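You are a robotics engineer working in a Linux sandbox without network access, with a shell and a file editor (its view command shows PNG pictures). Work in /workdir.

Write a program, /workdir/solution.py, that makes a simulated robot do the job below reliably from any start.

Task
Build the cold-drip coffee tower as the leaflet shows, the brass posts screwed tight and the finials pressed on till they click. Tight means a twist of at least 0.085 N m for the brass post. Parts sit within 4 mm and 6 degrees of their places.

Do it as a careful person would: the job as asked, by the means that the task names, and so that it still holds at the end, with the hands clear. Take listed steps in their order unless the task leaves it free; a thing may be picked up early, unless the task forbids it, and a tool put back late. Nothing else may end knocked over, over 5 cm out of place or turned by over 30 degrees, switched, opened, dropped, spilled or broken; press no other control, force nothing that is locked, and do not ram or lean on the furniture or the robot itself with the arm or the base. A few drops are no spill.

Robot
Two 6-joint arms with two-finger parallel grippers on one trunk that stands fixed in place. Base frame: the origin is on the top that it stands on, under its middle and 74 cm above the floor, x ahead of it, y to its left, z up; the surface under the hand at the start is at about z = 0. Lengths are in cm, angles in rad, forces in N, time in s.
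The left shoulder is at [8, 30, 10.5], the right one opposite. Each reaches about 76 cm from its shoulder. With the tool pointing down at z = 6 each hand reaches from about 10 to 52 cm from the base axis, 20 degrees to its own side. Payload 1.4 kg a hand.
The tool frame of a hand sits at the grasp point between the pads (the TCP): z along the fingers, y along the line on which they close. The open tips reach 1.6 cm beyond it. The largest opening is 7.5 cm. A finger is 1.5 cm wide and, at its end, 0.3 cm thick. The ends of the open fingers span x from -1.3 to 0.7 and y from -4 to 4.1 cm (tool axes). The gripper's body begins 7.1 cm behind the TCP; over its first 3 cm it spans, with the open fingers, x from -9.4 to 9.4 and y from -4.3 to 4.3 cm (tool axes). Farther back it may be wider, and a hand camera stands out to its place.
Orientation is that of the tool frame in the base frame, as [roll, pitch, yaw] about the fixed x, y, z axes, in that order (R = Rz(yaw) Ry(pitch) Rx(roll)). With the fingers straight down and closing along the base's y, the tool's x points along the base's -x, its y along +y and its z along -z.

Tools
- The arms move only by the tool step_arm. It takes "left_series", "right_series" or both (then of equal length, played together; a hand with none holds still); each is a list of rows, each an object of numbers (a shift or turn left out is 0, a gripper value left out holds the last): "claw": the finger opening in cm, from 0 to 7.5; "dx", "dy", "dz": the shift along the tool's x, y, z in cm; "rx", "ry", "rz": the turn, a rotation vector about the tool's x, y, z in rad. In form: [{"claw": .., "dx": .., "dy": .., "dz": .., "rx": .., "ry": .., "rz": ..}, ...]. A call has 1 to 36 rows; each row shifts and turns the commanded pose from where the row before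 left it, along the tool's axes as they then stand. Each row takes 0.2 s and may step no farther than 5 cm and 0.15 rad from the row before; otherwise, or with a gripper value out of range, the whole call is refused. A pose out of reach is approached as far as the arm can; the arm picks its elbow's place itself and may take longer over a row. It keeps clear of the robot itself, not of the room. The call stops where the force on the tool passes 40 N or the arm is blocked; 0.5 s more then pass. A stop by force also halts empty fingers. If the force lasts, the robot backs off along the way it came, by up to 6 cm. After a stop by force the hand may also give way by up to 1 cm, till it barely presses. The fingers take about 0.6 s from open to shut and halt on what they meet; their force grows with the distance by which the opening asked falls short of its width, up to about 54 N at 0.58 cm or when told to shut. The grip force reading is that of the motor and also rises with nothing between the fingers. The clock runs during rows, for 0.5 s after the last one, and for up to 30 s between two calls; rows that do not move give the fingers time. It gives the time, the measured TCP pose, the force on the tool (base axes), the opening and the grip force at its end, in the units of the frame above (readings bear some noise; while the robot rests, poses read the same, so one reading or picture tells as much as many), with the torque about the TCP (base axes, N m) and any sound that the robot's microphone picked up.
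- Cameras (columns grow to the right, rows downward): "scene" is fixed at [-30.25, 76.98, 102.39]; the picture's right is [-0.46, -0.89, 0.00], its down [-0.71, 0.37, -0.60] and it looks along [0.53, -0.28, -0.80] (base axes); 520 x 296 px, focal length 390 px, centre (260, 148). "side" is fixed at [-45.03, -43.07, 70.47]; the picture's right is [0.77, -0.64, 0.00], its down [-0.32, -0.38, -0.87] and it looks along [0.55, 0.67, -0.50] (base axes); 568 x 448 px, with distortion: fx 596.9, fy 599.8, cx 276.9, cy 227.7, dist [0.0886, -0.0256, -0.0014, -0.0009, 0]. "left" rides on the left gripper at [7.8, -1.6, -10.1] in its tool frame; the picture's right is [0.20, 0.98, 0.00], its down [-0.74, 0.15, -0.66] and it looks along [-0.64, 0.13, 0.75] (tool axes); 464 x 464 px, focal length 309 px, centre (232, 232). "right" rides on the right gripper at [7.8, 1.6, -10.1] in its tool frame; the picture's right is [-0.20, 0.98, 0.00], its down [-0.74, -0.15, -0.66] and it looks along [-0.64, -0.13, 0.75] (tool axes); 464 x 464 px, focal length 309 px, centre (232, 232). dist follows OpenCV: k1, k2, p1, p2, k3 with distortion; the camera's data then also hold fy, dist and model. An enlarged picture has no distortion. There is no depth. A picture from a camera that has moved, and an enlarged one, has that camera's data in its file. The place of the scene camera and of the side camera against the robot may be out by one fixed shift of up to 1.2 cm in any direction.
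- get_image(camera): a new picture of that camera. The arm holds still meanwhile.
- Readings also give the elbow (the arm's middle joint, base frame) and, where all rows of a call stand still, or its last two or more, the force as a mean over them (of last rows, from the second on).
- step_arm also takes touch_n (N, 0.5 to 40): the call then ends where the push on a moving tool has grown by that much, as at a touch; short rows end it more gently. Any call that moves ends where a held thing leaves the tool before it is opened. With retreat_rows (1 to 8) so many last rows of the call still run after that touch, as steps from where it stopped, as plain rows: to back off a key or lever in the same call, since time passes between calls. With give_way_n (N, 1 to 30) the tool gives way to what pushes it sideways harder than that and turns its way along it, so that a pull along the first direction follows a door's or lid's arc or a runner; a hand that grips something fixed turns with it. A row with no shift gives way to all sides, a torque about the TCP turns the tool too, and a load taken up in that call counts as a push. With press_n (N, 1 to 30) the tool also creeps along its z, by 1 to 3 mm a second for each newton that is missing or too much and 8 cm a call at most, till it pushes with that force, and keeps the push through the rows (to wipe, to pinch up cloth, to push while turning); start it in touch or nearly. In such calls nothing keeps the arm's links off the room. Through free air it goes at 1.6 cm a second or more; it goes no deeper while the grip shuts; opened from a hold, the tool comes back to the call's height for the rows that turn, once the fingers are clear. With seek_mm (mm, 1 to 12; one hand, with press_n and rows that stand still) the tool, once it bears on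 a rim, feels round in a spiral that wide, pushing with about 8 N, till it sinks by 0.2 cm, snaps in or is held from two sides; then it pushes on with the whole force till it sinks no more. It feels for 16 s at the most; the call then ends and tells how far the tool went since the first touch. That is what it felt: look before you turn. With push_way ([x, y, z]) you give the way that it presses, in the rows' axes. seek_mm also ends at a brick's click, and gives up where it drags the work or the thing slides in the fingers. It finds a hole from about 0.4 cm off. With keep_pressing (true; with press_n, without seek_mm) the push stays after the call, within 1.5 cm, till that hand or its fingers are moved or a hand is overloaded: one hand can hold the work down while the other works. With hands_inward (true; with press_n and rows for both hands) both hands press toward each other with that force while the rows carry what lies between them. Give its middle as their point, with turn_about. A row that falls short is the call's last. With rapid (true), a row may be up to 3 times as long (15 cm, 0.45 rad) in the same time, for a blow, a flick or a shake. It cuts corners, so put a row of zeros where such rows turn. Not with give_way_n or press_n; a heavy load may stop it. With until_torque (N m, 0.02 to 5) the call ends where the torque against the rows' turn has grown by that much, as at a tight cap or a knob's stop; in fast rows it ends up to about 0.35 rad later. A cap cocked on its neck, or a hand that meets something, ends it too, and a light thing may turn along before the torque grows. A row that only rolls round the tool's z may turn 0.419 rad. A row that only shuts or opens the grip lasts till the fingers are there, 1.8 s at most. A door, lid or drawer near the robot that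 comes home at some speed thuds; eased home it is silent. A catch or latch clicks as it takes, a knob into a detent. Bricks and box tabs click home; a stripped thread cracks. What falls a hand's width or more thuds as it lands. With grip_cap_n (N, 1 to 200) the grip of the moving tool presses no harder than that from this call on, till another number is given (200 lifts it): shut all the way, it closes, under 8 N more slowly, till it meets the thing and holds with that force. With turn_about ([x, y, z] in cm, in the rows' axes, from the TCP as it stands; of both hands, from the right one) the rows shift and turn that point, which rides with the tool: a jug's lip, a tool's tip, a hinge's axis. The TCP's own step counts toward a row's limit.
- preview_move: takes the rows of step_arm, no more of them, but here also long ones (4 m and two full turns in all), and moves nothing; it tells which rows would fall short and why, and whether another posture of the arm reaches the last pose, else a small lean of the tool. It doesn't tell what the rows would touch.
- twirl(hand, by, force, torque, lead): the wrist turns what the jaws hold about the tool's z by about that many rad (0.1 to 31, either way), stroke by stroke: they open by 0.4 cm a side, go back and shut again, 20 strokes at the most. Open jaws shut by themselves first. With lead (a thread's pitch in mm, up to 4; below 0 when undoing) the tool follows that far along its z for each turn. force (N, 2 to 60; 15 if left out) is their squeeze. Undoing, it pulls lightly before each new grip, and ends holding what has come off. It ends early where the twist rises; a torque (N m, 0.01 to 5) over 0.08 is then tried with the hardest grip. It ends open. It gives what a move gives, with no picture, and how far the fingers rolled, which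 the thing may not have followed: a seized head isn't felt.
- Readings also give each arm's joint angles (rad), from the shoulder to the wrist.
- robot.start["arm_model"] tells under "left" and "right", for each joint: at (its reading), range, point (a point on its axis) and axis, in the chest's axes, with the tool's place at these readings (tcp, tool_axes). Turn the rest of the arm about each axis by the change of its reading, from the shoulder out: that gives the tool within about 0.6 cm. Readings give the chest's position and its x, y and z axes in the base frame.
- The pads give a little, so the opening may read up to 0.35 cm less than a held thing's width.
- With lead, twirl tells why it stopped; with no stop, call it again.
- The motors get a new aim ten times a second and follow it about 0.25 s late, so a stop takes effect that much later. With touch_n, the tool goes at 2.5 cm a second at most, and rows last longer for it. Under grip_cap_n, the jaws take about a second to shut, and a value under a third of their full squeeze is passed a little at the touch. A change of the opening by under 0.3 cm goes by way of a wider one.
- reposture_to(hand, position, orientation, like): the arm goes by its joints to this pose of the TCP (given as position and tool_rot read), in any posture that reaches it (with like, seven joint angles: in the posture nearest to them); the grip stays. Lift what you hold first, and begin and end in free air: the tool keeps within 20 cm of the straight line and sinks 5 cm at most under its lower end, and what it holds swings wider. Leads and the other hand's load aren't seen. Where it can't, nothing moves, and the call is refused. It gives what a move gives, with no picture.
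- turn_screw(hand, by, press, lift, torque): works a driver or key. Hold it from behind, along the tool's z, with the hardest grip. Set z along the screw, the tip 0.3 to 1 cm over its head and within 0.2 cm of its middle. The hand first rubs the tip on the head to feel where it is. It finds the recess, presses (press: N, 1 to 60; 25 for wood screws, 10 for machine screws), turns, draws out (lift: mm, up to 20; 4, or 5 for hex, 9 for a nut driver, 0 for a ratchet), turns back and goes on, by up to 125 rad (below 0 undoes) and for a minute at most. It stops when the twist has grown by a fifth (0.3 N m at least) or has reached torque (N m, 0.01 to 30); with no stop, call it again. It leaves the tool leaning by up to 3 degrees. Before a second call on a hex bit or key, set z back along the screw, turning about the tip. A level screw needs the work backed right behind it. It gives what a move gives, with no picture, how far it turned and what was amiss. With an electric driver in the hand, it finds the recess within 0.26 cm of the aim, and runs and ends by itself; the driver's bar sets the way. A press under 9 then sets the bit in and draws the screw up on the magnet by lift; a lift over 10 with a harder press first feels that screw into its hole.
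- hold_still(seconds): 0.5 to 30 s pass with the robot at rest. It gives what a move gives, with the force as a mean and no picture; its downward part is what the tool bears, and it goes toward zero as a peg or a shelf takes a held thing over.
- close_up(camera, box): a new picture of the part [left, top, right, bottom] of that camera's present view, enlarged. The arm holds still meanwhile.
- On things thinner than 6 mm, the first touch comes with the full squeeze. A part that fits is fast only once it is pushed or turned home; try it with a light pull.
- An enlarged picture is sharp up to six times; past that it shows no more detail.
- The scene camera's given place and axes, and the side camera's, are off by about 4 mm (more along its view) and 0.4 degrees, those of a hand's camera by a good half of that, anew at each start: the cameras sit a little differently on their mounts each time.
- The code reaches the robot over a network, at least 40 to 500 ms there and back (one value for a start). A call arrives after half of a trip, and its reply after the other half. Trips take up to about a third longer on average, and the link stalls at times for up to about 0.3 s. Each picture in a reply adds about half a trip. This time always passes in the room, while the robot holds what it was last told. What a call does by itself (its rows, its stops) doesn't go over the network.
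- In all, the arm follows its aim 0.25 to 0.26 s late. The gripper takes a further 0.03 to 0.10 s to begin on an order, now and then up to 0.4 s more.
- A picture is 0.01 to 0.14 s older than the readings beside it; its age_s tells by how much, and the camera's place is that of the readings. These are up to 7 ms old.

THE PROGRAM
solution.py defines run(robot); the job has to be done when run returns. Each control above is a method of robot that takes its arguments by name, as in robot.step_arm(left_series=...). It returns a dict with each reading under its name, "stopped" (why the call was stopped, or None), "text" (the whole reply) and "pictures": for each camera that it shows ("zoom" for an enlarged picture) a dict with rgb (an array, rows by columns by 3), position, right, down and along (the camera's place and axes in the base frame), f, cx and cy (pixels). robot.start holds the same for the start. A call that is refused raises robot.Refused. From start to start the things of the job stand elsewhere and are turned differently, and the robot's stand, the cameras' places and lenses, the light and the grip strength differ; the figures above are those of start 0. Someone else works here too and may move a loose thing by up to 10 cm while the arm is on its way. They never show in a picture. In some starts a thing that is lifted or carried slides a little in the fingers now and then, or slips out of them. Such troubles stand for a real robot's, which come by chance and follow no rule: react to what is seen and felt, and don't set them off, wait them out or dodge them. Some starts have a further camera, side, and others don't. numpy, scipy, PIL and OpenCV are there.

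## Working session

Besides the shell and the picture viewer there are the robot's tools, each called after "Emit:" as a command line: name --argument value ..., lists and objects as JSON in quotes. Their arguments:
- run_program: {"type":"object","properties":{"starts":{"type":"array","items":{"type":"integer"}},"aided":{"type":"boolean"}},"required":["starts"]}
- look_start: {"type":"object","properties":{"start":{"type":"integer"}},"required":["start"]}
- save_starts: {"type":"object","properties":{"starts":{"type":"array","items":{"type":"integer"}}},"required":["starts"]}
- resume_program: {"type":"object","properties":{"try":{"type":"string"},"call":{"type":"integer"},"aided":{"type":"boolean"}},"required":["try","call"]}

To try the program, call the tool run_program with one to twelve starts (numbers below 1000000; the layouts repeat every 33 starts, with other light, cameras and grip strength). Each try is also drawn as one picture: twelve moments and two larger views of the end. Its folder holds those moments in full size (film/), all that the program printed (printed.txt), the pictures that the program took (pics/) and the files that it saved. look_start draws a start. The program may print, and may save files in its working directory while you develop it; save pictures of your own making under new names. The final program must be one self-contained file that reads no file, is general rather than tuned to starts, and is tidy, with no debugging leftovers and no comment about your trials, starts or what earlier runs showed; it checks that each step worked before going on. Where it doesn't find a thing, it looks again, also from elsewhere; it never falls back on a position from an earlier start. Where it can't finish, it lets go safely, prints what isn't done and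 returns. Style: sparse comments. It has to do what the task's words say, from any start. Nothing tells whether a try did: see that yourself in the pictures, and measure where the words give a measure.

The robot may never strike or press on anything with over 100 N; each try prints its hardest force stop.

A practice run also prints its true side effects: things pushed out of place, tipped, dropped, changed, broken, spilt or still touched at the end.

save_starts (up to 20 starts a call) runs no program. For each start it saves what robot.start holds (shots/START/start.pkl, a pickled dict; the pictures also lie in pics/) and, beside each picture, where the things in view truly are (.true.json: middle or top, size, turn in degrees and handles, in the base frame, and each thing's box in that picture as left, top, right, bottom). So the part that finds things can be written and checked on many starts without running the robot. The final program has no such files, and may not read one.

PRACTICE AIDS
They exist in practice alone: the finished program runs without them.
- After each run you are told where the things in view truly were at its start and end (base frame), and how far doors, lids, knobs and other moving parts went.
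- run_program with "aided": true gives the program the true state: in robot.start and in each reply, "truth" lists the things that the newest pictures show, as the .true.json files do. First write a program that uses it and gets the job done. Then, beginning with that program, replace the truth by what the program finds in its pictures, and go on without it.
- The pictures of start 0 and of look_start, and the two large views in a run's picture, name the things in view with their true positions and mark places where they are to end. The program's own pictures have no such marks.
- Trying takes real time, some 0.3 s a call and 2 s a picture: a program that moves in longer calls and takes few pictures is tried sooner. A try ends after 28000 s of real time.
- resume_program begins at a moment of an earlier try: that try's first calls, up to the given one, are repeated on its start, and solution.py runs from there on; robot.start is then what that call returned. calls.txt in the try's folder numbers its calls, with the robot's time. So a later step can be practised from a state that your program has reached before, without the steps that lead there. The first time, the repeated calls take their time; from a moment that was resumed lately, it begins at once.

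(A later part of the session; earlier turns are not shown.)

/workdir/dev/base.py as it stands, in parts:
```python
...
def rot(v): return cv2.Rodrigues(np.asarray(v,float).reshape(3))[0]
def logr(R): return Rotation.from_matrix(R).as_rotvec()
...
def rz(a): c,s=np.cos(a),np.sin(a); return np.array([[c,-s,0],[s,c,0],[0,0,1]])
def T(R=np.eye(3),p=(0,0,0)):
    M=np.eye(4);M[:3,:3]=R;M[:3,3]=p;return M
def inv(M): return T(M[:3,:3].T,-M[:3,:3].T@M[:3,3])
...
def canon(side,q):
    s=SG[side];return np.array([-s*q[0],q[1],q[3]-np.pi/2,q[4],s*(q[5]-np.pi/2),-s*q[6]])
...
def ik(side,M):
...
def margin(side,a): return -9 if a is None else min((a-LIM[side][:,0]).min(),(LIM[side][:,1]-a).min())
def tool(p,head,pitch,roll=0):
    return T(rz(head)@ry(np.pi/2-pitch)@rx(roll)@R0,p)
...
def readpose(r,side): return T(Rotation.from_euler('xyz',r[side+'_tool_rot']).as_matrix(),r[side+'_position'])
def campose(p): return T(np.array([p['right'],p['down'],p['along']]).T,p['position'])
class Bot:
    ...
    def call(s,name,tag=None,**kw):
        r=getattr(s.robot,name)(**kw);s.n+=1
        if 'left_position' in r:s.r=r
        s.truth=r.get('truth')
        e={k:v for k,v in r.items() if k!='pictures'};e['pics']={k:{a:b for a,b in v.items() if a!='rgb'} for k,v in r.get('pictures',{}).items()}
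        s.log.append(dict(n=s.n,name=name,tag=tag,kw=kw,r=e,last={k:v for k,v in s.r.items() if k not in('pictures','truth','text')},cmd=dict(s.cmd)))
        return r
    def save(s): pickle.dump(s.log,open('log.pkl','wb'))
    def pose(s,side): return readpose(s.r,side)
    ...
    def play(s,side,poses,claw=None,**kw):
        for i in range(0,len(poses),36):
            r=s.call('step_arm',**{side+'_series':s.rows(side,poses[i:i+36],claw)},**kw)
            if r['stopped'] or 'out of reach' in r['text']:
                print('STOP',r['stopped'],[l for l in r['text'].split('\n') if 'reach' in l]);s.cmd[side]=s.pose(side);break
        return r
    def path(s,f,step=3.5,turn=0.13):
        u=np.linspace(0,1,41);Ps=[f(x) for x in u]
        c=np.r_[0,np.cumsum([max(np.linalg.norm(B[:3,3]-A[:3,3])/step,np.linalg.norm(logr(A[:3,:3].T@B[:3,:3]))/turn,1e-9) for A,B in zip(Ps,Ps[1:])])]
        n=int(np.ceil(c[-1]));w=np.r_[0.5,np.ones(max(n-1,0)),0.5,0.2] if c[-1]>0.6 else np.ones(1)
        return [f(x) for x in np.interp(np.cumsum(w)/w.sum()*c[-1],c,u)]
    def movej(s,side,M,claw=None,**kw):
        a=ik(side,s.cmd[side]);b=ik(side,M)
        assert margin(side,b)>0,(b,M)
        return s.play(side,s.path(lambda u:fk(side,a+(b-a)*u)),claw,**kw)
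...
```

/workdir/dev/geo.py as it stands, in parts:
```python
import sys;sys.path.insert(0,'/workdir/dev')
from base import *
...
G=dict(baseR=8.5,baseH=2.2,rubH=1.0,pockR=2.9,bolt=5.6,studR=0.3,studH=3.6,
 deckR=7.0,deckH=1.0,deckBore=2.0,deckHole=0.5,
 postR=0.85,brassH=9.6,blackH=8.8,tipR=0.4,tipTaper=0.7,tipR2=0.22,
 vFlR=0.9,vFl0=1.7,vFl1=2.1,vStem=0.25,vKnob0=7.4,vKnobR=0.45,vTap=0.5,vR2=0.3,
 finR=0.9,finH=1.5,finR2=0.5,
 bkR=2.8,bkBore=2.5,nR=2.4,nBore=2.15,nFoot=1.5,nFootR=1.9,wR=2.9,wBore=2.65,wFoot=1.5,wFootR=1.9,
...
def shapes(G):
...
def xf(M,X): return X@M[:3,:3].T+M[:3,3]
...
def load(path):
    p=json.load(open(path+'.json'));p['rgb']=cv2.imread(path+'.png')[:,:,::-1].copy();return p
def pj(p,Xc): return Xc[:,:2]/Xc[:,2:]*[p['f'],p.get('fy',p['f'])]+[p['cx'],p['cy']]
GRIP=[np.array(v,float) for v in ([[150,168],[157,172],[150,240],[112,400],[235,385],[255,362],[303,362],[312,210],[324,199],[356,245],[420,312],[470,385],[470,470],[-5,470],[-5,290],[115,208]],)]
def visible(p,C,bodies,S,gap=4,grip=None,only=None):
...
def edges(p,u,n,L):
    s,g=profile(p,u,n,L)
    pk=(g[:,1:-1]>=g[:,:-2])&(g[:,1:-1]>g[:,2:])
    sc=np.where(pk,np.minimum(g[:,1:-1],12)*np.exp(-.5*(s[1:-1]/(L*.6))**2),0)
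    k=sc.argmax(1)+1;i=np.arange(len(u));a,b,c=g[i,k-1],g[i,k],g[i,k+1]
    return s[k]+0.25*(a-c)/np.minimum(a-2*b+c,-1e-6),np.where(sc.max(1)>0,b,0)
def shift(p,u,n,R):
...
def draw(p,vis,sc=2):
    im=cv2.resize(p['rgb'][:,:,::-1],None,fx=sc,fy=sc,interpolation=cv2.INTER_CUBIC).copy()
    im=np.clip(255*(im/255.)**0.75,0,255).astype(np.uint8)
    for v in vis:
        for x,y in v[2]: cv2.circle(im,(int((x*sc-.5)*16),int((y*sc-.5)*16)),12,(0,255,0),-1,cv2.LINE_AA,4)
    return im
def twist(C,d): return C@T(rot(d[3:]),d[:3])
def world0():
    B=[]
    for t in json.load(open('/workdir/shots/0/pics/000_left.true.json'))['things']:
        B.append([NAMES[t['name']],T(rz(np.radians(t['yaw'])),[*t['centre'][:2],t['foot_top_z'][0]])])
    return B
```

View /workdir/my/a.png

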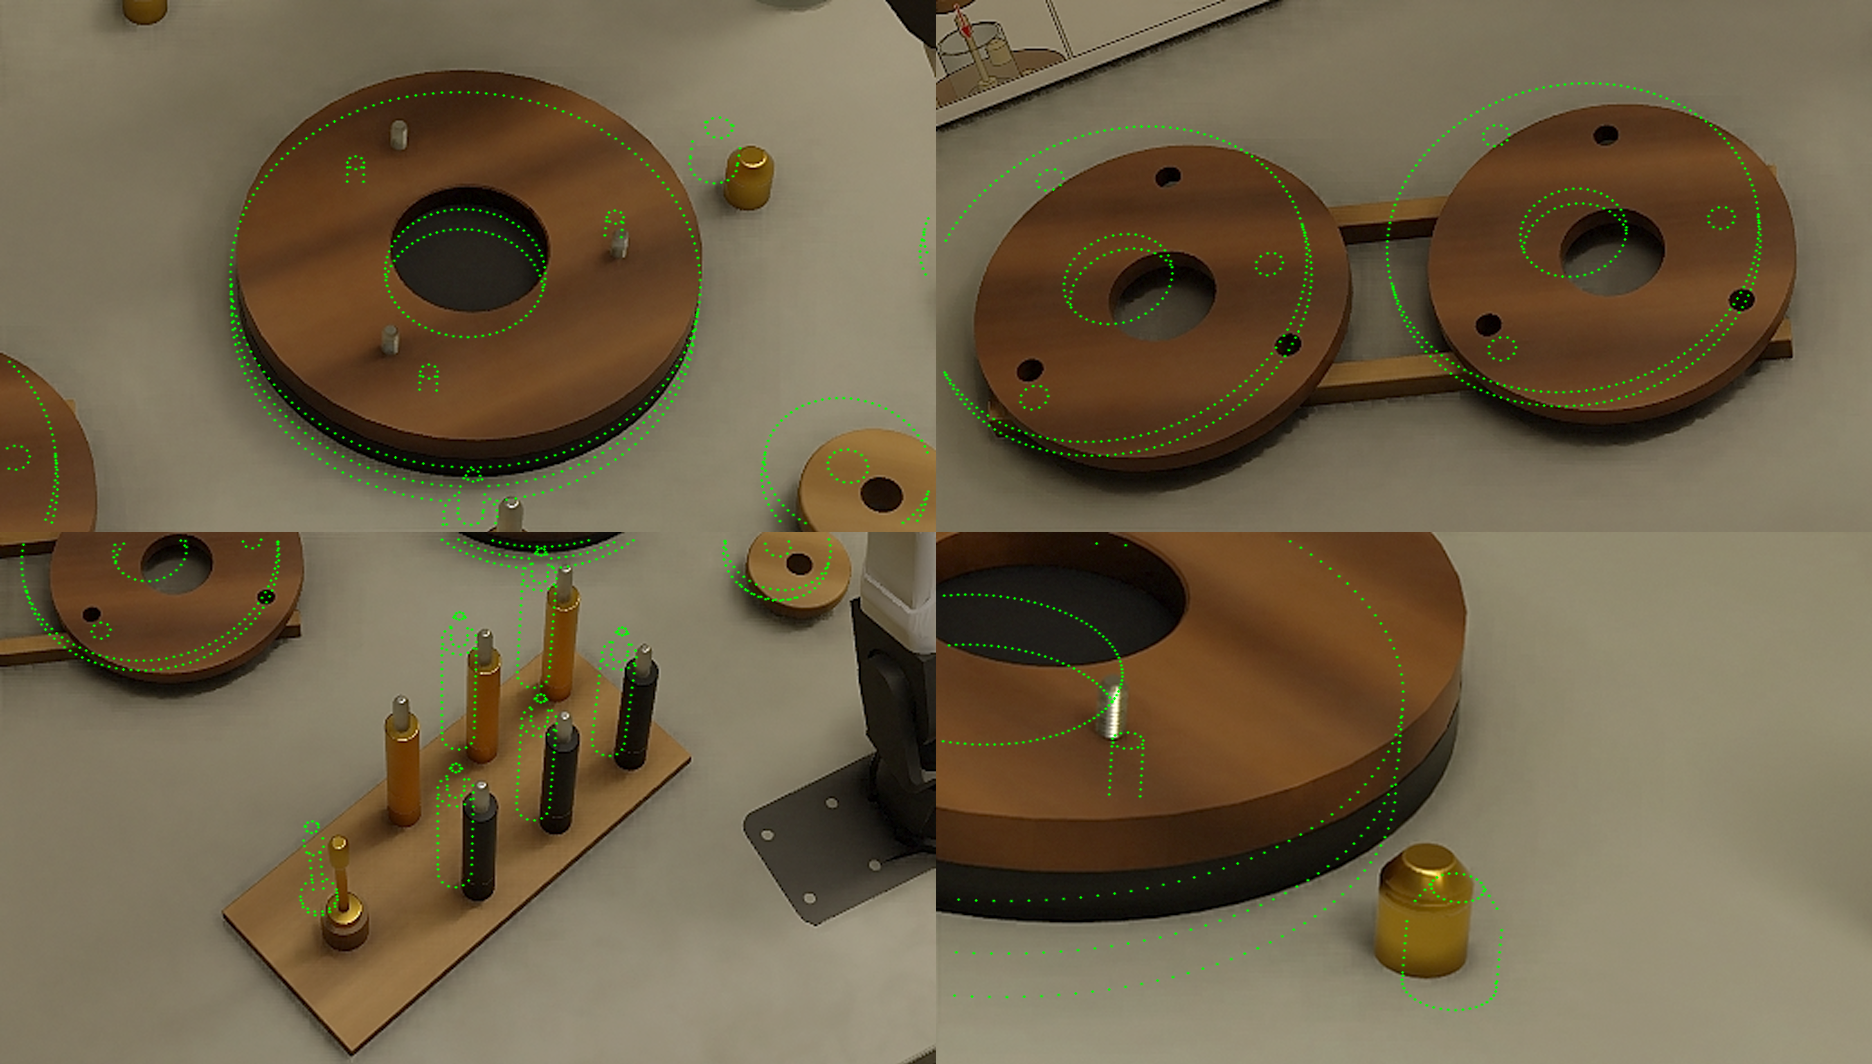

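```bash
cd /workdir; cat > dev/ba.py <<'E'
import sys;sys.path.insert(0,'/workdir/dev')
from geo import *
EI={'b':0,'t':1,'i':2,'j':3,'s':4}
def pts(shape,k,e,a,u):
    s=np.array([x[:7] for x in shape])[k];x,y,z0,z1,r0,r1,bo=s.T
    r=np.choose(e,[r0,r1,bo,bo,r0+(r1-r0)*u]);z=np.choose(e,[z0,z1,z1,z0,z0+(z1-z0)*u])
    return np.c_[x+r*np.cos(a),y+r*np.sin(a),z]
def measure(g,B,S,L,gap=5):
    obs=[]
    for p in g['pics']:
        for i,X,u,n,meta in visible(p,g['C'],B,S,gap,g['grip'],g.get('only')):
            if not len(u): continue
            d,st=edges(p,u,n,L);ok=st>2.0
            if not ok.any(): continue
            m=[np.array([x[0] for x in meta]),np.array([EI[x[1]] for x in meta]),np.array([x[2] for x in meta]),np.array([x[3] for x in meta])]
            obs.append((p,i,[x[ok] for x in m],(u+d[:,None]*n)[ok],n[ok],np.minimum(st[ok]/8,1)))
    return obs
def res(o,C,B,S):
    p,i,m,e,n,w=o
    return ((pj(p,xf(inv(C)@B[i][1],pts(S[B[i][0]],*m)))-e)*n).sum(1)
def ba(groups,B,bsig,G,free,Ls,gsig=0.3,bprior=None):
    G0=dict(G);B0=bprior or [b[1].copy() for b in B]
    for L in Ls:
        S=shapes(G);Sg={k:shapes({**G,k:G[k]+1e-4}) for k in free}
        N=6*len(groups)+6*len(B)+len(free);H=np.zeros((N,N));bb=np.zeros(N);tot=[]
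        for gi,g in enumerate(groups):
            rs=[]
            for o in measure(g,B,S,L):
                r=res(o,g['C'],B,S);i=o[1];J=[];idx=[]
                for a in range(6):
                    d=np.eye(6)[a]*1e-5;J.append((res(o,twist(g['C'],d),B,S)-r)/1e-5);idx.append(6*gi+a)
                for a in range(6):
                    d=np.eye(6)[a]*1e-5;B2=list(B);B2[i]=[B[i][0],twist(B[i][1],d)];J.append((res(o,g['C'],B2,S)-r)/1e-5);idx.append(6*len(groups)+6*i+a)
                for a,k in enumerate(free):
                    if Sg[k][B[i][0]]!=S[B[i][0]]: J.append((res(o,g['C'],B,Sg[k])-r)/1e-4);idx.append(6*len(groups)+6*len(B)+a)
                J=np.array(J).T;w=o[5]/(1+(r/(0.25*L))**2)**2
                H[np.ix_(idx,idx)]+=J.T@(J*w[:,None]);bb[idx]+=J.T@(w*r);rs.append(r)
            D=inv(g['C0'])@g['C'];d=np.r_[D[:3,3],logr(D[:3,:3])];s=np.array(g['sig'])**-2.
            H[6*gi:6*gi+6,6*gi:6*gi+6]+=np.diag(s);bb[6*gi:6*gi+6]+=s*d
            g['rms']=np.median(np.abs(np.concatenate(rs))) if rs else -1;tot.append(g['rms'])
        for i,b in enumerate(B):
            D=inv(B0[i])@b[1];d=np.r_[D[:3,3],logr(D[:3,:3])];s=np.array(bsig[i])**-2.;j=6*len(groups)+6*i
            H[j:j+6,j:j+6]+=np.diag(s);bb[j:j+6]+=s*d
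        for a,k in enumerate(free):
            j=N-len(free)+a;H[j,j]+=gsig**-2;bb[j]+=gsig**-2*(G[k]-G0[k])
        x=-np.linalg.solve(H,bb)
        for gi,g in enumerate(groups): g['C']=twist(g['C'],x[6*gi:6*gi+6])
        for i,b in enumerate(B): j=6*len(groups)+6*i;b[1]=twist(b[1],x[j:j+6])
        for a,k in enumerate(free): G[k]+=x[N-len(free)+a]
        print(L,np.round(tot,2))
    return np.sqrt(np.diag(np.linalg.inv(H)))
def turnto(C,p,s): return C@T(rot([s[1]/p['f'],-s[0]/p['f'],0]))
E
cat > dev/ba1.py <<'E'
from ba import *
B=world0()
for b in B:
    if b[0]=='deck': b[1]=b[1]@T(rz(np.pi/2))
bsig=[[.02,.02,.001,1e-4,1e-4,.05 if b[0]=='deck' else 1e-4] for b in B]
B.append(['brass',T(p=[17.5,55.4,.8])]);bsig.append([.1,.1,.001,1e-4,1e-4,1e-4])
B.append(['base',T(rz(0.3-0.33),[34.3,38.2,0])]);bsig.append([1,1,.001,1e-4,1e-4,1])
groups=[]
def grp(files,hand):
    pics=[load(f) for f in files];C=campose(pics[0])
    groups.append(dict(pics=pics,C=C,C0=C,grip=GRIP[0] if hand else None,sig=[1,1,1,.1,.1,.1] if hand else [.8,.8,.8,.006,.006,.006],name=files[0]))
grp([f'runs/004_start0/pics/{i:03d}_zoom' for i in (9,8,10)],0)
grp([f'runs/007_start0/pics/{i:03d}_zoom' for i in (8,6,7,4,9,15,11)],0)
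fs=sorted(glob.glob('runs/006_start0/pics/0*.png'))[4:];cur=[]
for f in fs+['left']:
    if 'left' in f and cur: grp(cur,1);cur=[]
    cur.append(f[:-4])
G['bolt']=5.4
S=shapes(G)
for gi,g in enumerate(groups):
    p=g['pics'][0];vis=visible(p,g['C'],B[:-1] if gi<2 else B,S,4,g['grip'])
    s,sc=shift(p,np.vstack([v[2] for v in vis]),np.vstack([v[3] for v in vis]),50);print(g['name'],s,sc)
    g['C']=turnto(g['C'],p,s)
pickle.dump((groups,B,bsig),open('/tmp/ba0.pkl','wb'))
ims=[draw(g['pics'][0],visible(g['pics'][0],g['C'],B,S,4,g['grip']),1)[:464,:464] for g in groups]
ims=[np.pad(i,((0,464-i.shape[0]),(0,0),(0,0))) for i in ims]
cv2.imwrite('my/a.png',np.vstack([np.hstack(ims[k:k+4]) for k in range(0,16,4)]))
E
python3 dev/ba1.py
```

```text
runs/004_start0/pics/009_zoom [23 10] 0.5606596775183891
runs/007_start0/pics/008_zoom [-15 -16] 0.5635382991747658
runs/006_start0/pics/002_left [-28  18] 0.3495015785056863
runs/006_start0/pics/005_left [-28  20] 0.3655212025799641
runs/006_start0/pics/009_left [-15  30] 0.3349967687203131
runs/006_start0/pics/013_left [-7  0] 0.36316820792817195
runs/006_start0/pics/017_left [-6  0] 0.5489414608644299
runs/006_start0/pics/020_left [1 5] 0.5027722487291953
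runs/006_start0/pics/024_left [1 7] 0.5767740480796537
runs/006_start0/pics/027_left [-5  3] 0.4732434146827119
runs/006_start0/pics/033_left [-4  2] 0.46795091161934405
runs/006_start0/pics/037_left [-20  14] 0.3666286584511223
runs/006_start0/pics/041_left [-3 -2] 0.45058238611552687
runs/006_start0/pics/045_left [1 1] 0.48480343206770893
runs/006_start0/pics/050_left [-3 -1] 0.4583402922379005
runs/006_start0/pics/055_left [-6 -3] 0.5347289359416829
runs/006_start0/pics/060_left [-3 -5] 0.5224729808988073
```

View /workdir/my/a.png

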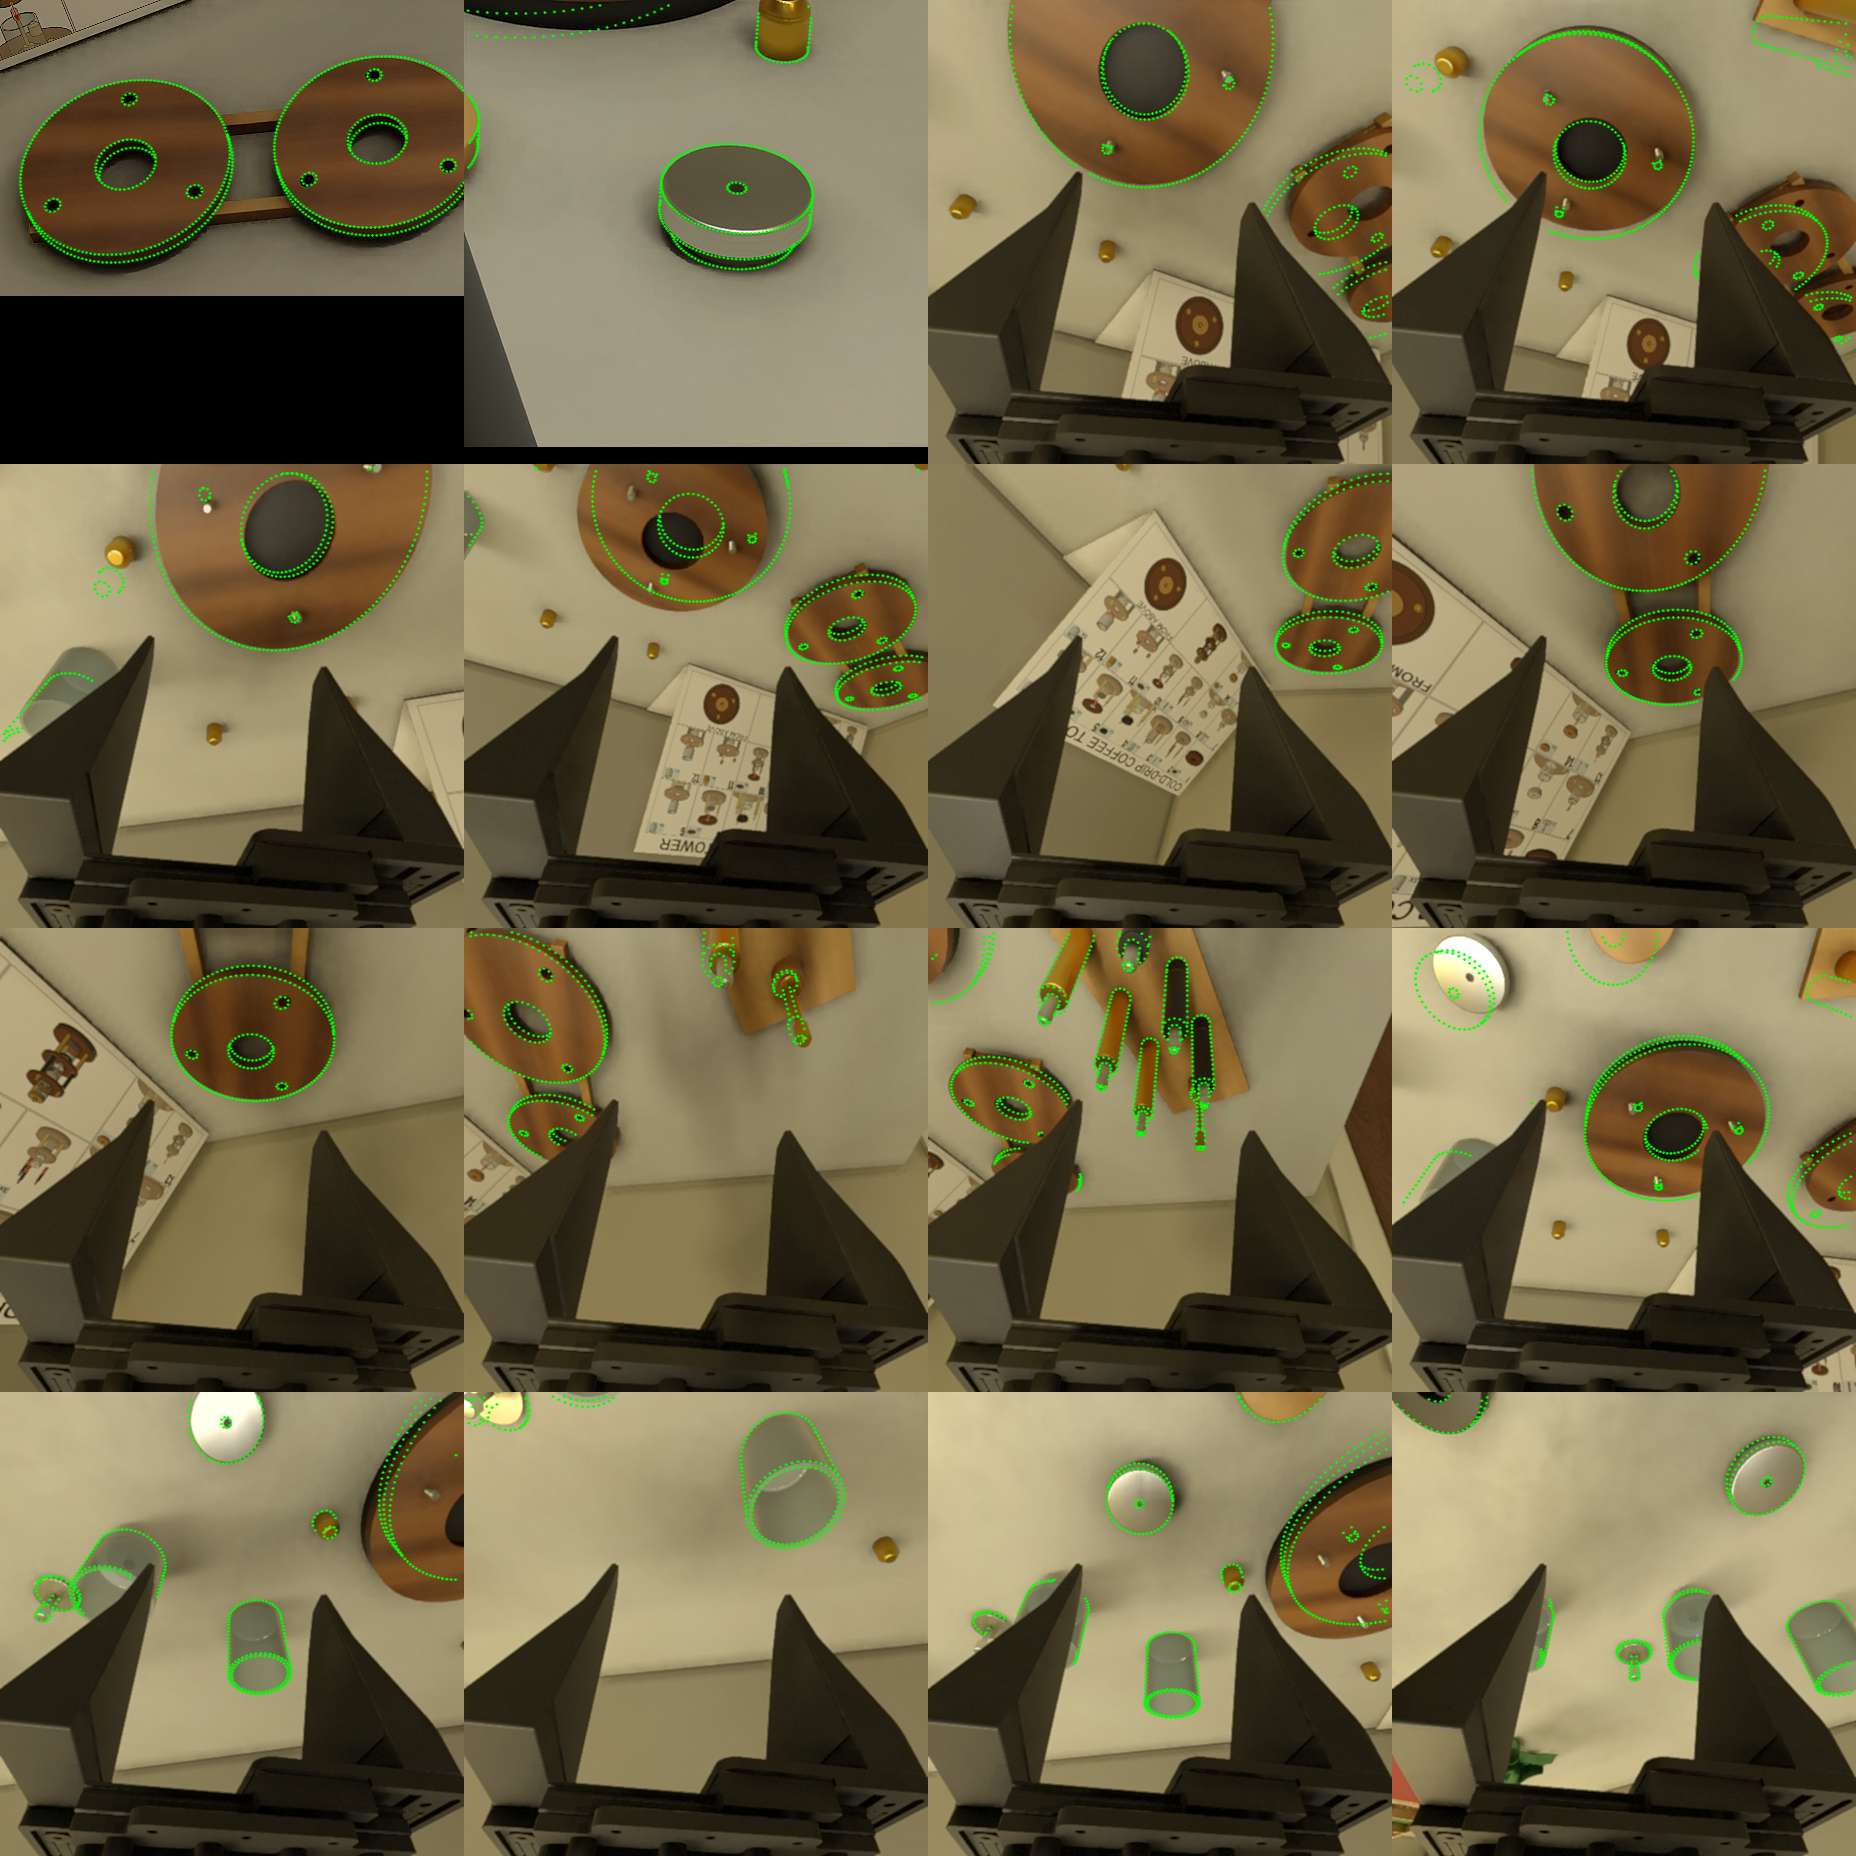

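```bash
cd /workdir; sed -i 's/\[34.3,38.2,0\]/[33.3,36.4,0]/' dev/ba1.py; python3 - <<'E'
import re
s=open('/workdir/dev/ba1.py').read()
s=s[:s.index("ims=[draw")]
s+='''
ba(groups,B,bsig,G,[],[8,6,5,4])
free=[k for k in G]
sd=ba(groups,B,bsig,G,free,[8,6,6,5,4,3,3,2,2],gsig=0.15)
print(' '.join(f'{k}={G[k]:.3f}({s:.3f})' for k,s in zip(free,sd[-len(free):])))
print(B[-1][1][:3,3],logr(B[-1][1][:3,:3]))
pickle.dump((groups,B,bsig,G),open('/tmp/ba1.pkl','wb'))
log=pickle.load(open('runs/006_start0/log.pkl','rb'));L=[e for e in log if e['name']=='get_image']
for g,e,k in zip(groups[2:],L,range(2,99)):
    M=readpose(e['last'],'left');X=inv(M)@g['C0'];Mt=g['C']@inv(X);D=inv(M)@Mt
    print(e['tag'].ljust(8),canon('left',e['last']['left_joint angles']).round(2),'tool d',D[:3,3].round(2),np.degrees(logr(D[:3,:3])).round(2),'dq',np.degrees(ik('left',Mt)-ik('left',M)).round(2),sd[6*k:6*k+3].max().round(2))
'''
open('/workdir/dev/ba1.py','w').write(s)
E
time python3 dev/ba1.py | tail -32
```

```text
runs/006_start0/pics/055_left [-6 -3] 0.5347289359416829
runs/006_start0/pics/060_left [-3 -5] 0.5224729808988073
8 [1.36 2.12 2.13 2.67 2.61 1.58 1.69 1.91 1.94 1.21 1.26 1.93 1.73 1.86 2.2  1.61 1.18]
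6 [0.86 1.56 1.36 1.94 1.11 0.93 0.86 0.86 0.7  0.73 0.73 1.53 1.15 1.6  1.73 1.41 0.61]
5 [0.61 1.19 1.06 1.59 0.73 0.73 0.68 0.37 0.39 0.62 0.59 1.28 0.96 1.32 1.4  1.17 0.6 ]
4 [0.47 0.93 0.85 1.43 0.57 0.7  0.55 0.24 0.29 0.57 0.56 1.1  0.85 1.01 1.15 1.   0.58]
8 [0.48 1.25 1.43 2.57 0.75 1.13 0.5  0.24 0.27 0.76 0.59 1.46 1.11 1.1  1.43 1.56 0.55]
6 [0.32 0.58 1.03 1.97 0.69 0.8  0.23 0.18 0.22 0.6  0.45 1.1  0.87 0.73 1.05 1.25 0.35]
6 [0.28 0.45 1.1  2.01 0.7  0.7  0.19 0.18 0.22 0.61 0.39 1.07 0.85 0.58 0.96 1.23 0.3 ]
5 [0.24 0.35 0.98 1.81 0.57 0.58 0.18 0.18 0.21 0.59 0.37 0.92 0.74 0.44 0.79 1.1  0.28]
4 [0.2  0.27 0.88 1.51 0.47 0.55 0.18 0.18 0.2  0.56 0.34 0.78 0.58 0.34 0.56 0.99 0.27]
3 [0.17 0.24 0.7  1.26 0.39 0.48 0.16 0.18 0.2  0.53 0.33 0.72 0.49 0.29 0.46 0.89 0.26]
3 [0.15 0.23 0.65 1.26 0.39 0.5  0.16 0.17 0.19 0.55 0.33 0.76 0.48 0.28 0.41 0.89 0.27]
2 [0.14 0.21 0.59 1.   0.33 0.42 0.16 0.16 0.19 0.53 0.31 0.69 0.4  0.28 0.32 0.74 0.25]
2 [0.13 0.21 0.6  0.97 0.32 0.4  0.16 0.16 0.18 0.55 0.31 0.7  0.4  0.27 0.29 0.75 0.25]
baseR=8.445(0.010) baseH=2.169(0.027) rubH=1.038(0.025) pockR=2.843(0.010) bolt=5.501(0.006) studR=0.306(0.010) studH=3.485(0.048) deckR=6.993(0.004) deckH=0.990(0.006) deckBore=2.008(0.003) deckHole=0.471(0.004) postR=0.834(0.002) brassH=9.580(0.020) blackH=8.812(0.009) tipR=0.401(0.002) tipTaper=0.425(0.031) tipR2=0.234(0.004) vFlR=0.893(0.008) vFl0=1.710(0.020) vFl1=2.148(0.017) vStem=0.260(0.004) vKnob0=7.505(0.018) vKnobR=0.487(0.006) vTap=0.426(0.089) vR2=0.301(0.012) finR=0.894(0.003) finH=1.576(0.092) finR2=0.514(0.003) bkR=2.801(0.002) bkBore=2.547(0.003) nR=2.397(0.002) nBore=2.147(0.003) nFoot=1.523(0.033) nFootR=1.847(0.015) wR=2.899(0.002) wBore=2.649(0.003) wFoot=1.759(0.009) wFootR=1.699(0.009) colR=2.766(0.008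) colBore=1.198(0.005) colPlug=0.687(0.128) colPlugR=2.400(0.150) sprR=2.370(0.003) sprBore=0.281(0.006) sprPlug=0.696(0.009) sprPlugR=1.961(0.016) lidR=2.864(0.012) lidBore=0.737(0.013) lidPlug=0.648(0.048) lidPlugR=2.468(0.112) filR=2.007(0.004) filH=0.320(0.008) filStem=0.316(0.007) filKnob0=2.591(0.035) filKnobR=0.536(0.007)
[33.493 36.333  0.   ] [ 0.    -0.    -0.022]
base1    [ 0.28  0.41 -0.34  1.5  -0.   -0.01] tool d [ 0.12 -0.02  0.33] [-1.04 -1.   -0.75] dq [-0.41 -1.45  2.66 -2.18  1.06 -1.15] 0.13
base2    [ 0.28  0.17 -0.07  1.48 -0.   -0.  ] tool d [1.33 0.14 1.03] [ 0.51  3.24 -0.54] dq [ 0.61 -0.33  3.41  0.16 -0.5   0.09] 0.16
base3    [ 0.03  0.38 -0.26  1.46 -0.    0.45] tool d [ 1.55 -1.05  0.69] [2.53 3.94 1.65] dq [-0.39 -0.2   2.72  2.14 -0.55  1.29] 0.13
base4    [ 0.28 -0.2   0.05  1.39 -0.    0.01] tool d [ 0.25 -0.1   0.22] [-1.27 -0.53 -0.83] dq [-1.03 -1.05  1.61 -1.07  1.62 -1.79] 0.1
base5    [ 0.41  0.18 -0.54  1.4  -0.02 -0.37] tool d [ 0.14 -0.15 -0.09] [-0.98 -0.41 -1.12] dq [-0.76 -0.31  0.23  0.07  1.45 -1.78] 0.07
deck1    [ 0.78  0.68 -0.81  1.44 -0.01 -0.01] tool d [ 0.25 -0.37  0.22] [-0.72  0.26 -1.06] dq [-0.65 -0.68  1.79 -0.84  0.89 -1.7 ] 0.04
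deck2    [ 0.87  0.86 -1.17  1.45 -0.   -0.  ] tool d [ 0.26 -0.42  0.28] [-0.67  0.44 -1.2 ] dq [-0.64 -1.02  2.76 -1.28  0.93 -1.78] 0.07
rack1    [ 1.13  0.13 -0.24  1.43 -0.   -0.  ] tool d [ 0.    0.15 -0.12] [-0.54  1.32 -0.89] dq [ 0.12  1.36 -1.94  1.91  0.5  -0.79] 0.04
rack2    [ 1.13 -0.35  0.18  1.47  0.   -0.01] tool d [0.12 0.08 0.18] [-0.69  0.43 -1.05] dq [-0.13  0.07  0.42 -0.05  0.71 -1.18] 0.02
lid      [ 0.   -0.02  0.14  1.46 -0.01  0.01] tool d [0.56 0.18 0.08] [ 1.34  8.08 -0.68] dq [ 1.24  5.84 -3.79  6.08 -1.15  0.69] 0.22
spr      [-0.44  0.2  -0.07  1.44 -0.01  0.01] tool d [-0.03 -0.13 -0.06] [-1.39 -0.2  -0.55] dq [-0.87 -0.09 -0.06 -0.04  1.39 -1.42] 0.06
beaker   [-0.44  0.62 -0.73  1.49 -0.    0.  ] tool d [ 0.   -0.44 -0.06] [-1.56 -0.13 -0.78] dq [-1.12 -0.11  0.05 -0.03  1.76 -1.88] 0.02
beaker2  [-0.44 -0.11  0.28  1.32 -0.    0.  ] tool d [-0.   -0.35 -0.01] [-1.96 -0.37 -0.89] dq [-1.98 -0.28  0.2  -0.22  2.14 -2.86] 0.03
narrow2  [-0.9  -0.03  0.22  1.3  -0.01  0.01] tool d [ 0.06  0.1  -0.09] [-1.43 -0.51 -0.77] dq [-0.54 -0.59  0.34 -0.25  1.48 -1.3 ] 0.04
collar   [-1.17  0.11  0.04  1.41 -0.   -0.29] tool d [-0.17 -0.22  0.23] [-2.13 -1.11 -0.8 ] dq [-1.51  0.05  0.31 -0.75  2.39 -2.3 ] 0.08
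real	1m12.310s
user	1m6.432s
sys	0m1.774s
```

```bash
cd /workdir; cat > dev/ba2.py <<'E'
from ba import *
groups,B,bsig,G=pickle.load(open('/tmp/ba1.pkl','rb'))
S=shapes(G)
ps=[(0,2),(1,5),(2,1),(3,1),(5,1),(1,6)]
ims=[]
for gi,k in ps:
    g=groups[gi];p=g['pics'][k];im=draw(p,visible(p,g['C'],B,S,7,g['grip']),1.3)[:600,:600]
    ims.append(np.pad(im,((0,600-im.shape[0]),(0,0),(0,0))))
cv2.imwrite('my/a.png',np.vstack([np.hstack(ims[:3]),np.hstack(ims[3:])]))
E
python3 dev/ba2.py
```

```text
(no output)
```

View /workdir/my/a.png

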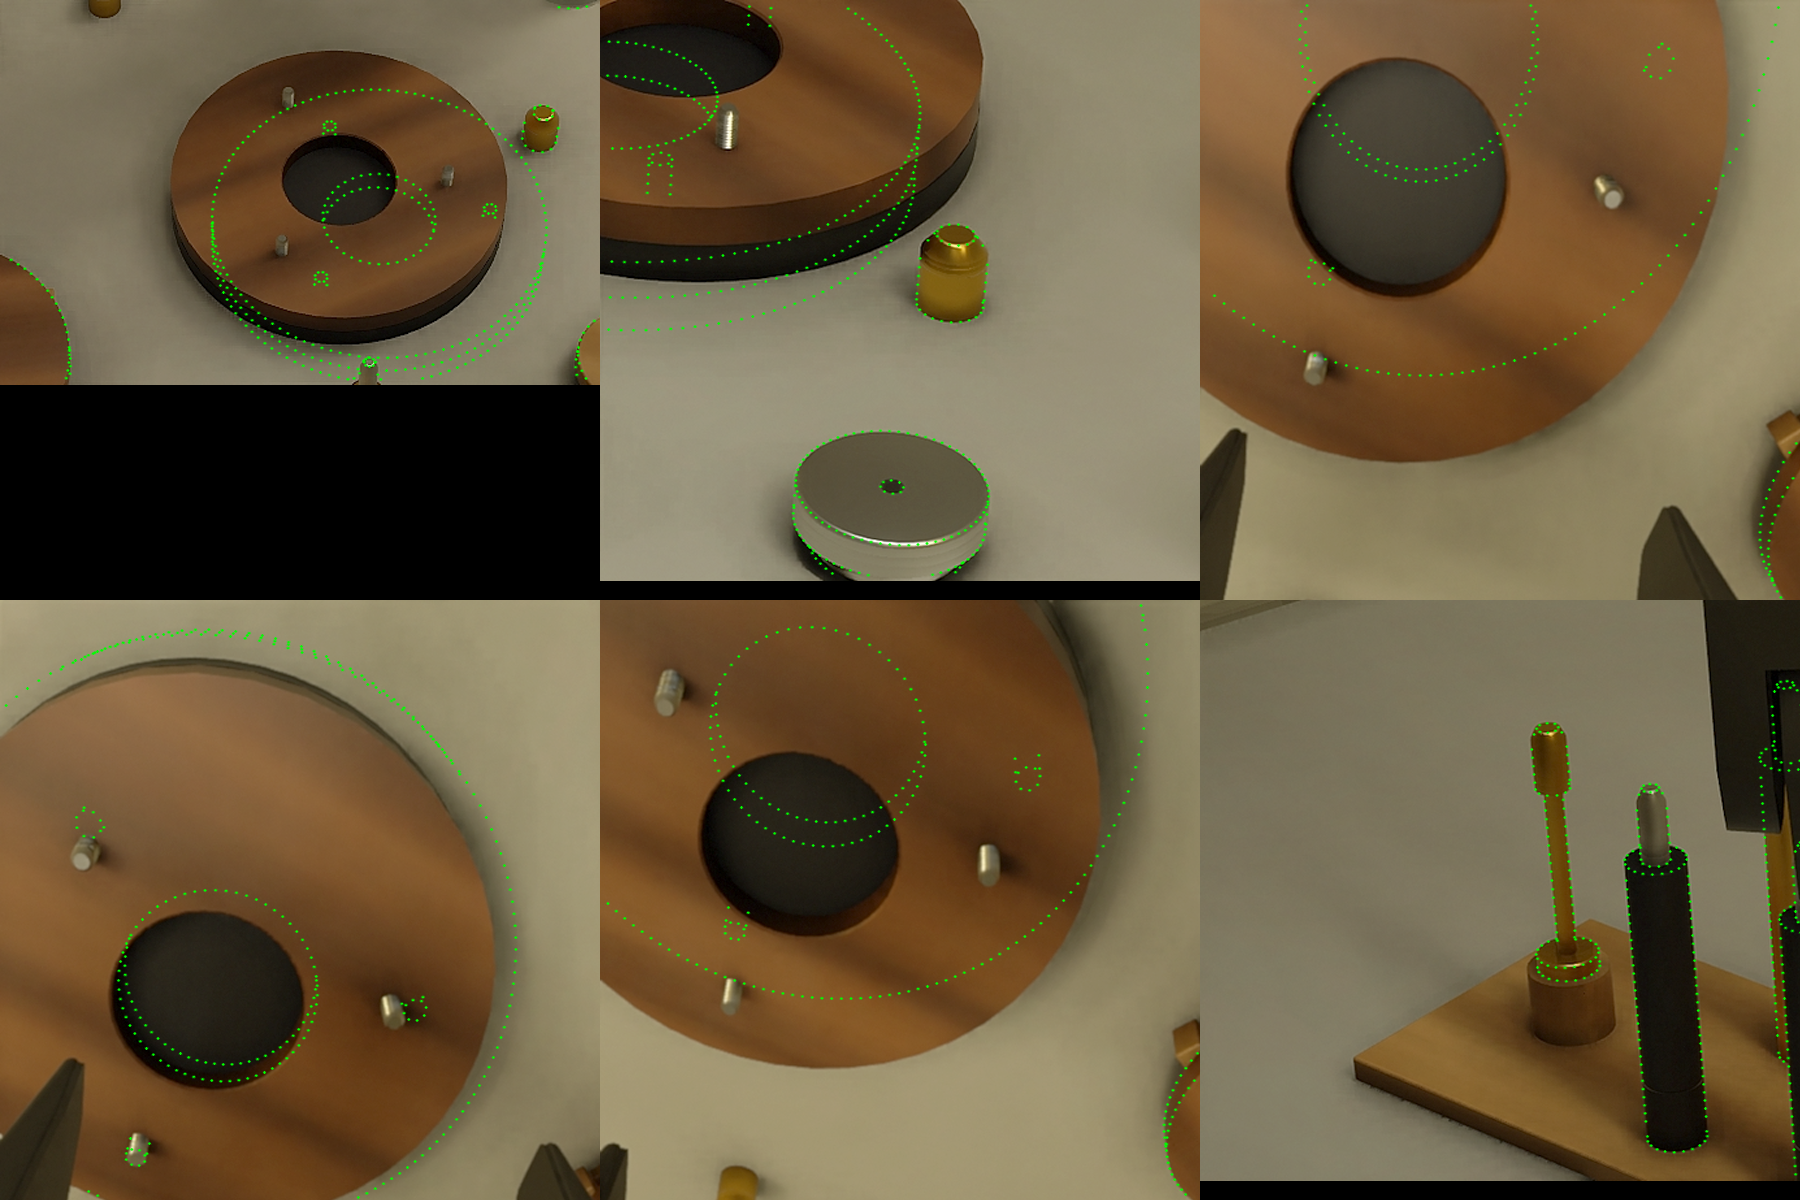

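```bash
cd /workdir; python3 - <<'E'
s=open('/workdir/dev/ba1.py').read()
s=s.replace("    g['C']=turnto(g['C'],p,s)\n","""    g['C']=turnto(g['C'],p,s)
    if gi==0:
        p=g['pics'][2]
        for it in range(2):
            vis=visible(p,g['C'],B,S,4,None,[len(B)-1])
            s,sc=shift(p,vis[0][2],vis[0][3],60)
            X=B[-1][1][:3,3]+[0,0,2.2];u=pj(p,xf(inv(g['C']),X[None]))[0]+s
            d=g['C'][:3,:3]@np.r_[(u-[p['cx'],p['cy']])/p['f'],1];c=g['C'][:3,3];B[-1][1][:2,3]=(c+d*(2.2-c[2])/d[2])[:2];print('base',B[-1][1][:3,3],sc)
""")
s=s.replace("G['bolt']=5.4","G.update(bolt=5.5,deckHole=.47,baseH=2.3,rubH=1.1,studH=3.5,wFoot=1.75,wFootR=1.7,nFootR=1.8)")
open('/workdir/dev/ba1.py','w').write(s)
E
time python3 dev/ba1.py | tail -19
```

```text
2 [0.14 0.2  0.28 0.32 0.39 0.28 0.17 0.16 0.18 0.55 0.3  0.31 0.54 0.25 0.36 0.79 0.25]
2 [0.12 0.2  0.29 0.32 0.4  0.27 0.17 0.16 0.18 0.55 0.3  0.31 0.57 0.26 0.34 0.79 0.26]
baseR=8.574(0.004) baseH=2.364(0.008) rubH=1.272(0.012) pockR=2.921(0.003) bolt=5.503(0.005) studR=0.267(0.005) studH=3.505(0.016) deckR=6.989(0.004) deckH=0.986(0.006) deckBore=2.006(0.003) deckHole=0.469(0.004) postR=0.834(0.002) brassH=9.552(0.018) blackH=8.809(0.009) tipR=0.401(0.003) tipTaper=0.428(0.031) tipR2=0.230(0.004) vFlR=0.891(0.009) vFl0=1.713(0.020) vFl1=2.151(0.016) vStem=0.260(0.004) vKnob0=7.507(0.018) vKnobR=0.486(0.006) vTap=0.418(0.093) vR2=0.302(0.013) finR=0.889(0.003) finH=1.553(0.094) finR2=0.508(0.004) bkR=2.802(0.002) bkBore=2.549(0.003) nR=2.397(0.002) nBore=2.147(0.003) nFoot=1.536(0.029) nFootR=1.720(0.012) wR=2.902(0.002) wBore=2.650(0.003) wFoot=1.763(0.008) wFootR=1.696(0.008) colR=2.761(0.008) colBore=1.196(0.005) colPlug=0.678(0.132) colPlugR=2.400(0.150) sprR=2.371(0.003) sprBore=0.274(0.010) sprPlug=0.724(0.009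) sprPlugR=1.986(0.014) lidR=2.861(0.012) lidBore=0.711(0.030) lidPlug=0.672(0.045) lidPlugR=2.458(0.077) filR=2.011(0.005) filH=0.287(0.009) filStem=0.326(0.007) filKnob0=2.614(0.033) filKnobR=0.541(0.005)
[36.468 37.054  0.   ] [ 0.    -0.    -0.002]
base1    [ 0.28  0.41 -0.34  1.5  -0.   -0.01] tool d [-0.1  -0.32  0.16] [-1.48  0.11 -1.02] dq [-1.03  0.35 -0.11 -0.08  1.48 -2.04] 0.05
base2    [ 0.28  0.17 -0.07  1.48 -0.   -0.  ] tool d [ 0.05 -0.24  0.04] [-1.25 -0.16 -0.82] dq [-0.98 -0.26  0.36 -0.24  1.24 -1.81] 0.05
base3    [ 0.03  0.38 -0.26  1.46 -0.    0.45] tool d [ 0.13 -0.21  0.03] [-1.24  0.38 -0.67] dq [-0.71 -0.67  1.05 -0.56  1.27 -1.39] 0.05
base4    [ 0.28 -0.2   0.05  1.39 -0.    0.01] tool d [ 0.13 -0.17 -0.01] [-1.23 -0.09 -0.86] dq [-1.17 -0.36  0.37 -0.09  1.61 -1.96] 0.05
base5    [ 0.41  0.18 -0.54  1.4  -0.02 -0.37] tool d [ 0.14 -0.13 -0.06] [-0.99 -0.41 -1.11] dq [-0.75 -0.32  0.33 -0.01  1.45 -1.76] 0.07
deck1    [ 0.78  0.68 -0.81  1.44 -0.01 -0.01] tool d [ 0.25 -0.37  0.24] [-0.73  0.26 -1.06] dq [-0.66 -0.68  1.84 -0.88  0.89 -1.7 ] 0.04
deck2    [ 0.87  0.86 -1.17  1.45 -0.   -0.  ] tool d [ 0.26 -0.42  0.3 ] [-0.67  0.45 -1.19] dq [-0.65 -1.05  2.86 -1.35  0.93 -1.78] 0.07
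rack1    [ 1.13  0.13 -0.24  1.43 -0.   -0.  ] tool d [ 0.01  0.15 -0.1 ] [-0.5   1.32 -0.92] dq [ 0.16  1.33 -1.86  1.86  0.44 -0.77] 0.04
rack2    [ 1.13 -0.35  0.18  1.47  0.   -0.01] tool d [0.13 0.08 0.19] [-0.69  0.41 -1.06] dq [-0.13  0.04  0.46 -0.08  0.71 -1.19] 0.02
lid      [ 0.   -0.02  0.14  1.46 -0.01  0.01] tool d [ 0.16 -0.04  0.01] [-1.47 -0.52 -0.76] dq [-0.91 -0.79  0.68 -0.39  1.47 -1.66] 0.09
spr      [-0.44  0.2  -0.07  1.44 -0.01  0.01] tool d [ 0.07 -0.17 -0.04] [-1.54 -0.64 -0.69] dq [-1.01 -0.72  0.67 -0.57  1.54 -1.69] 0.05
beaker   [-0.44  0.62 -0.73  1.49 -0.    0.  ] tool d [ 0.01 -0.43 -0.07] [-1.58 -0.15 -0.77] dq [-1.12 -0.16  0.11 -0.06  1.78 -1.87] 0.02
beaker2  [-0.44 -0.11  0.28  1.32 -0.    0.  ] tool d [ 0.06 -0.25 -0.03] [-1.85 -0.41 -0.66] dq [-1.72 -0.45  0.31 -0.21  2.01 -2.37] 0.03
narrow2  [-0.9  -0.03  0.22  1.3  -0.01  0.01] tool d [ 0.05  0.13 -0.09] [-1.4  -0.43 -0.72] dq [-0.48 -0.5   0.25 -0.17  1.44 -1.2 ] 0.04
collar   [-1.17  0.11  0.04  1.41 -0.   -0.29] tool d [-0.14 -0.23  0.26] [-2.15 -1.22 -0.81] dq [-1.56 -0.11  0.53 -0.91  2.44 -2.36] 0.08
real	1m22.411s
user	1m9.048s
sys	0m1.586s
```

```bash
cd /workdir; python3 - <<'E'
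import json,pickle,sys
sys.path.insert(0,'dev')
G=pickle.load(open('/tmp/ba1.pkl','rb'))[3]
json.dump({k:round(float(v),3) for k,v in G.items()},open('dev/geo.json','w'))
E
cat > dev/tour3.py <<'E'
def run(robot):
    b=Bot(robot)
    pic=robot.start['pictures']['side'];cam=np.array(pic['position'])
    side='right'
    b.movej(side,tool([36,-30,30],0,0.7))
    def zoom(X,rad,tag):
        c=(X-pic['position'])@np.array([pic['right'],pic['down'],pic['along']]).T
        x=c[:2]/c[2];r2=x@x;x=x*(1+pic['dist'][0]*r2+pic['dist'][1]*r2*r2)
        u,v=x*[pic['f'],pic['fy']]+[pic['cx'],pic['cy']];h=rad*597/c[2];w=h*568/448
        u=np.clip(u,w,568-w);v=np.clip(v,h,448-h)
        b.pic('side',[u-w,v-h,u+w,v+h],tag=tag)
    for ax,sg in((1,1),(1,-1),(0,1),(0,-1)):
        best=None
        for p in [np.array([x,y,z]) for x in(20,26,32,38) for y in(-2,4,10) for z in(24,30,36)]:
            d=(p-cam)/np.linalg.norm(p-cam)*sg;e=np.cross(d,[0,0,1]);e/=np.linalg.norm(e);f=np.cross(d,e)
            for a in np.arange(0,6.28,0.2):
                z=e*np.cos(a)+f*np.sin(a)
                R=np.c_[np.cross(d,z),d,z] if ax==1 else np.c_[d,np.cross(z,d),z]
                m=margin(side,ik(side,T(R,p)))
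                if z[2]<0.2 and (best is None or m>best[0]): best=(m,T(R,p))
        print(ax,sg,best[0],best[1][:3,3])
        if best[0]<0.05: continue
        b.movej(side,best[1])
        for claw in(7.5,1.7):
            b.play(side,[b.cmd[side]]*4,claw=claw)
            M=b.pose(side)
            zoom(M[:3,3]-M[:3,2]*12,17,f'g{ax}{sg}');zoom(M[:3,3]-M[:3,2]*3,7,f'f{ax}{sg}')
    b.movej(side,tool([36,-22,16],0,0.1))
    for claw in(7.5,5.8,4.8,3.2,1.7,0.9,0):
        b.call('step_arm',left_series=[{'claw':claw}]*5,right_series=[{'claw':claw}]*5)
        print(claw,b.r['left_width'],b.r['left_finger_force'],b.r['right_width'])
        b.pic('right',tag='own');b.pic('left',tag='own')
    b.save()
E
cat dev/base.py dev/tour3.py > solution.py
```

```text
(no output)
```

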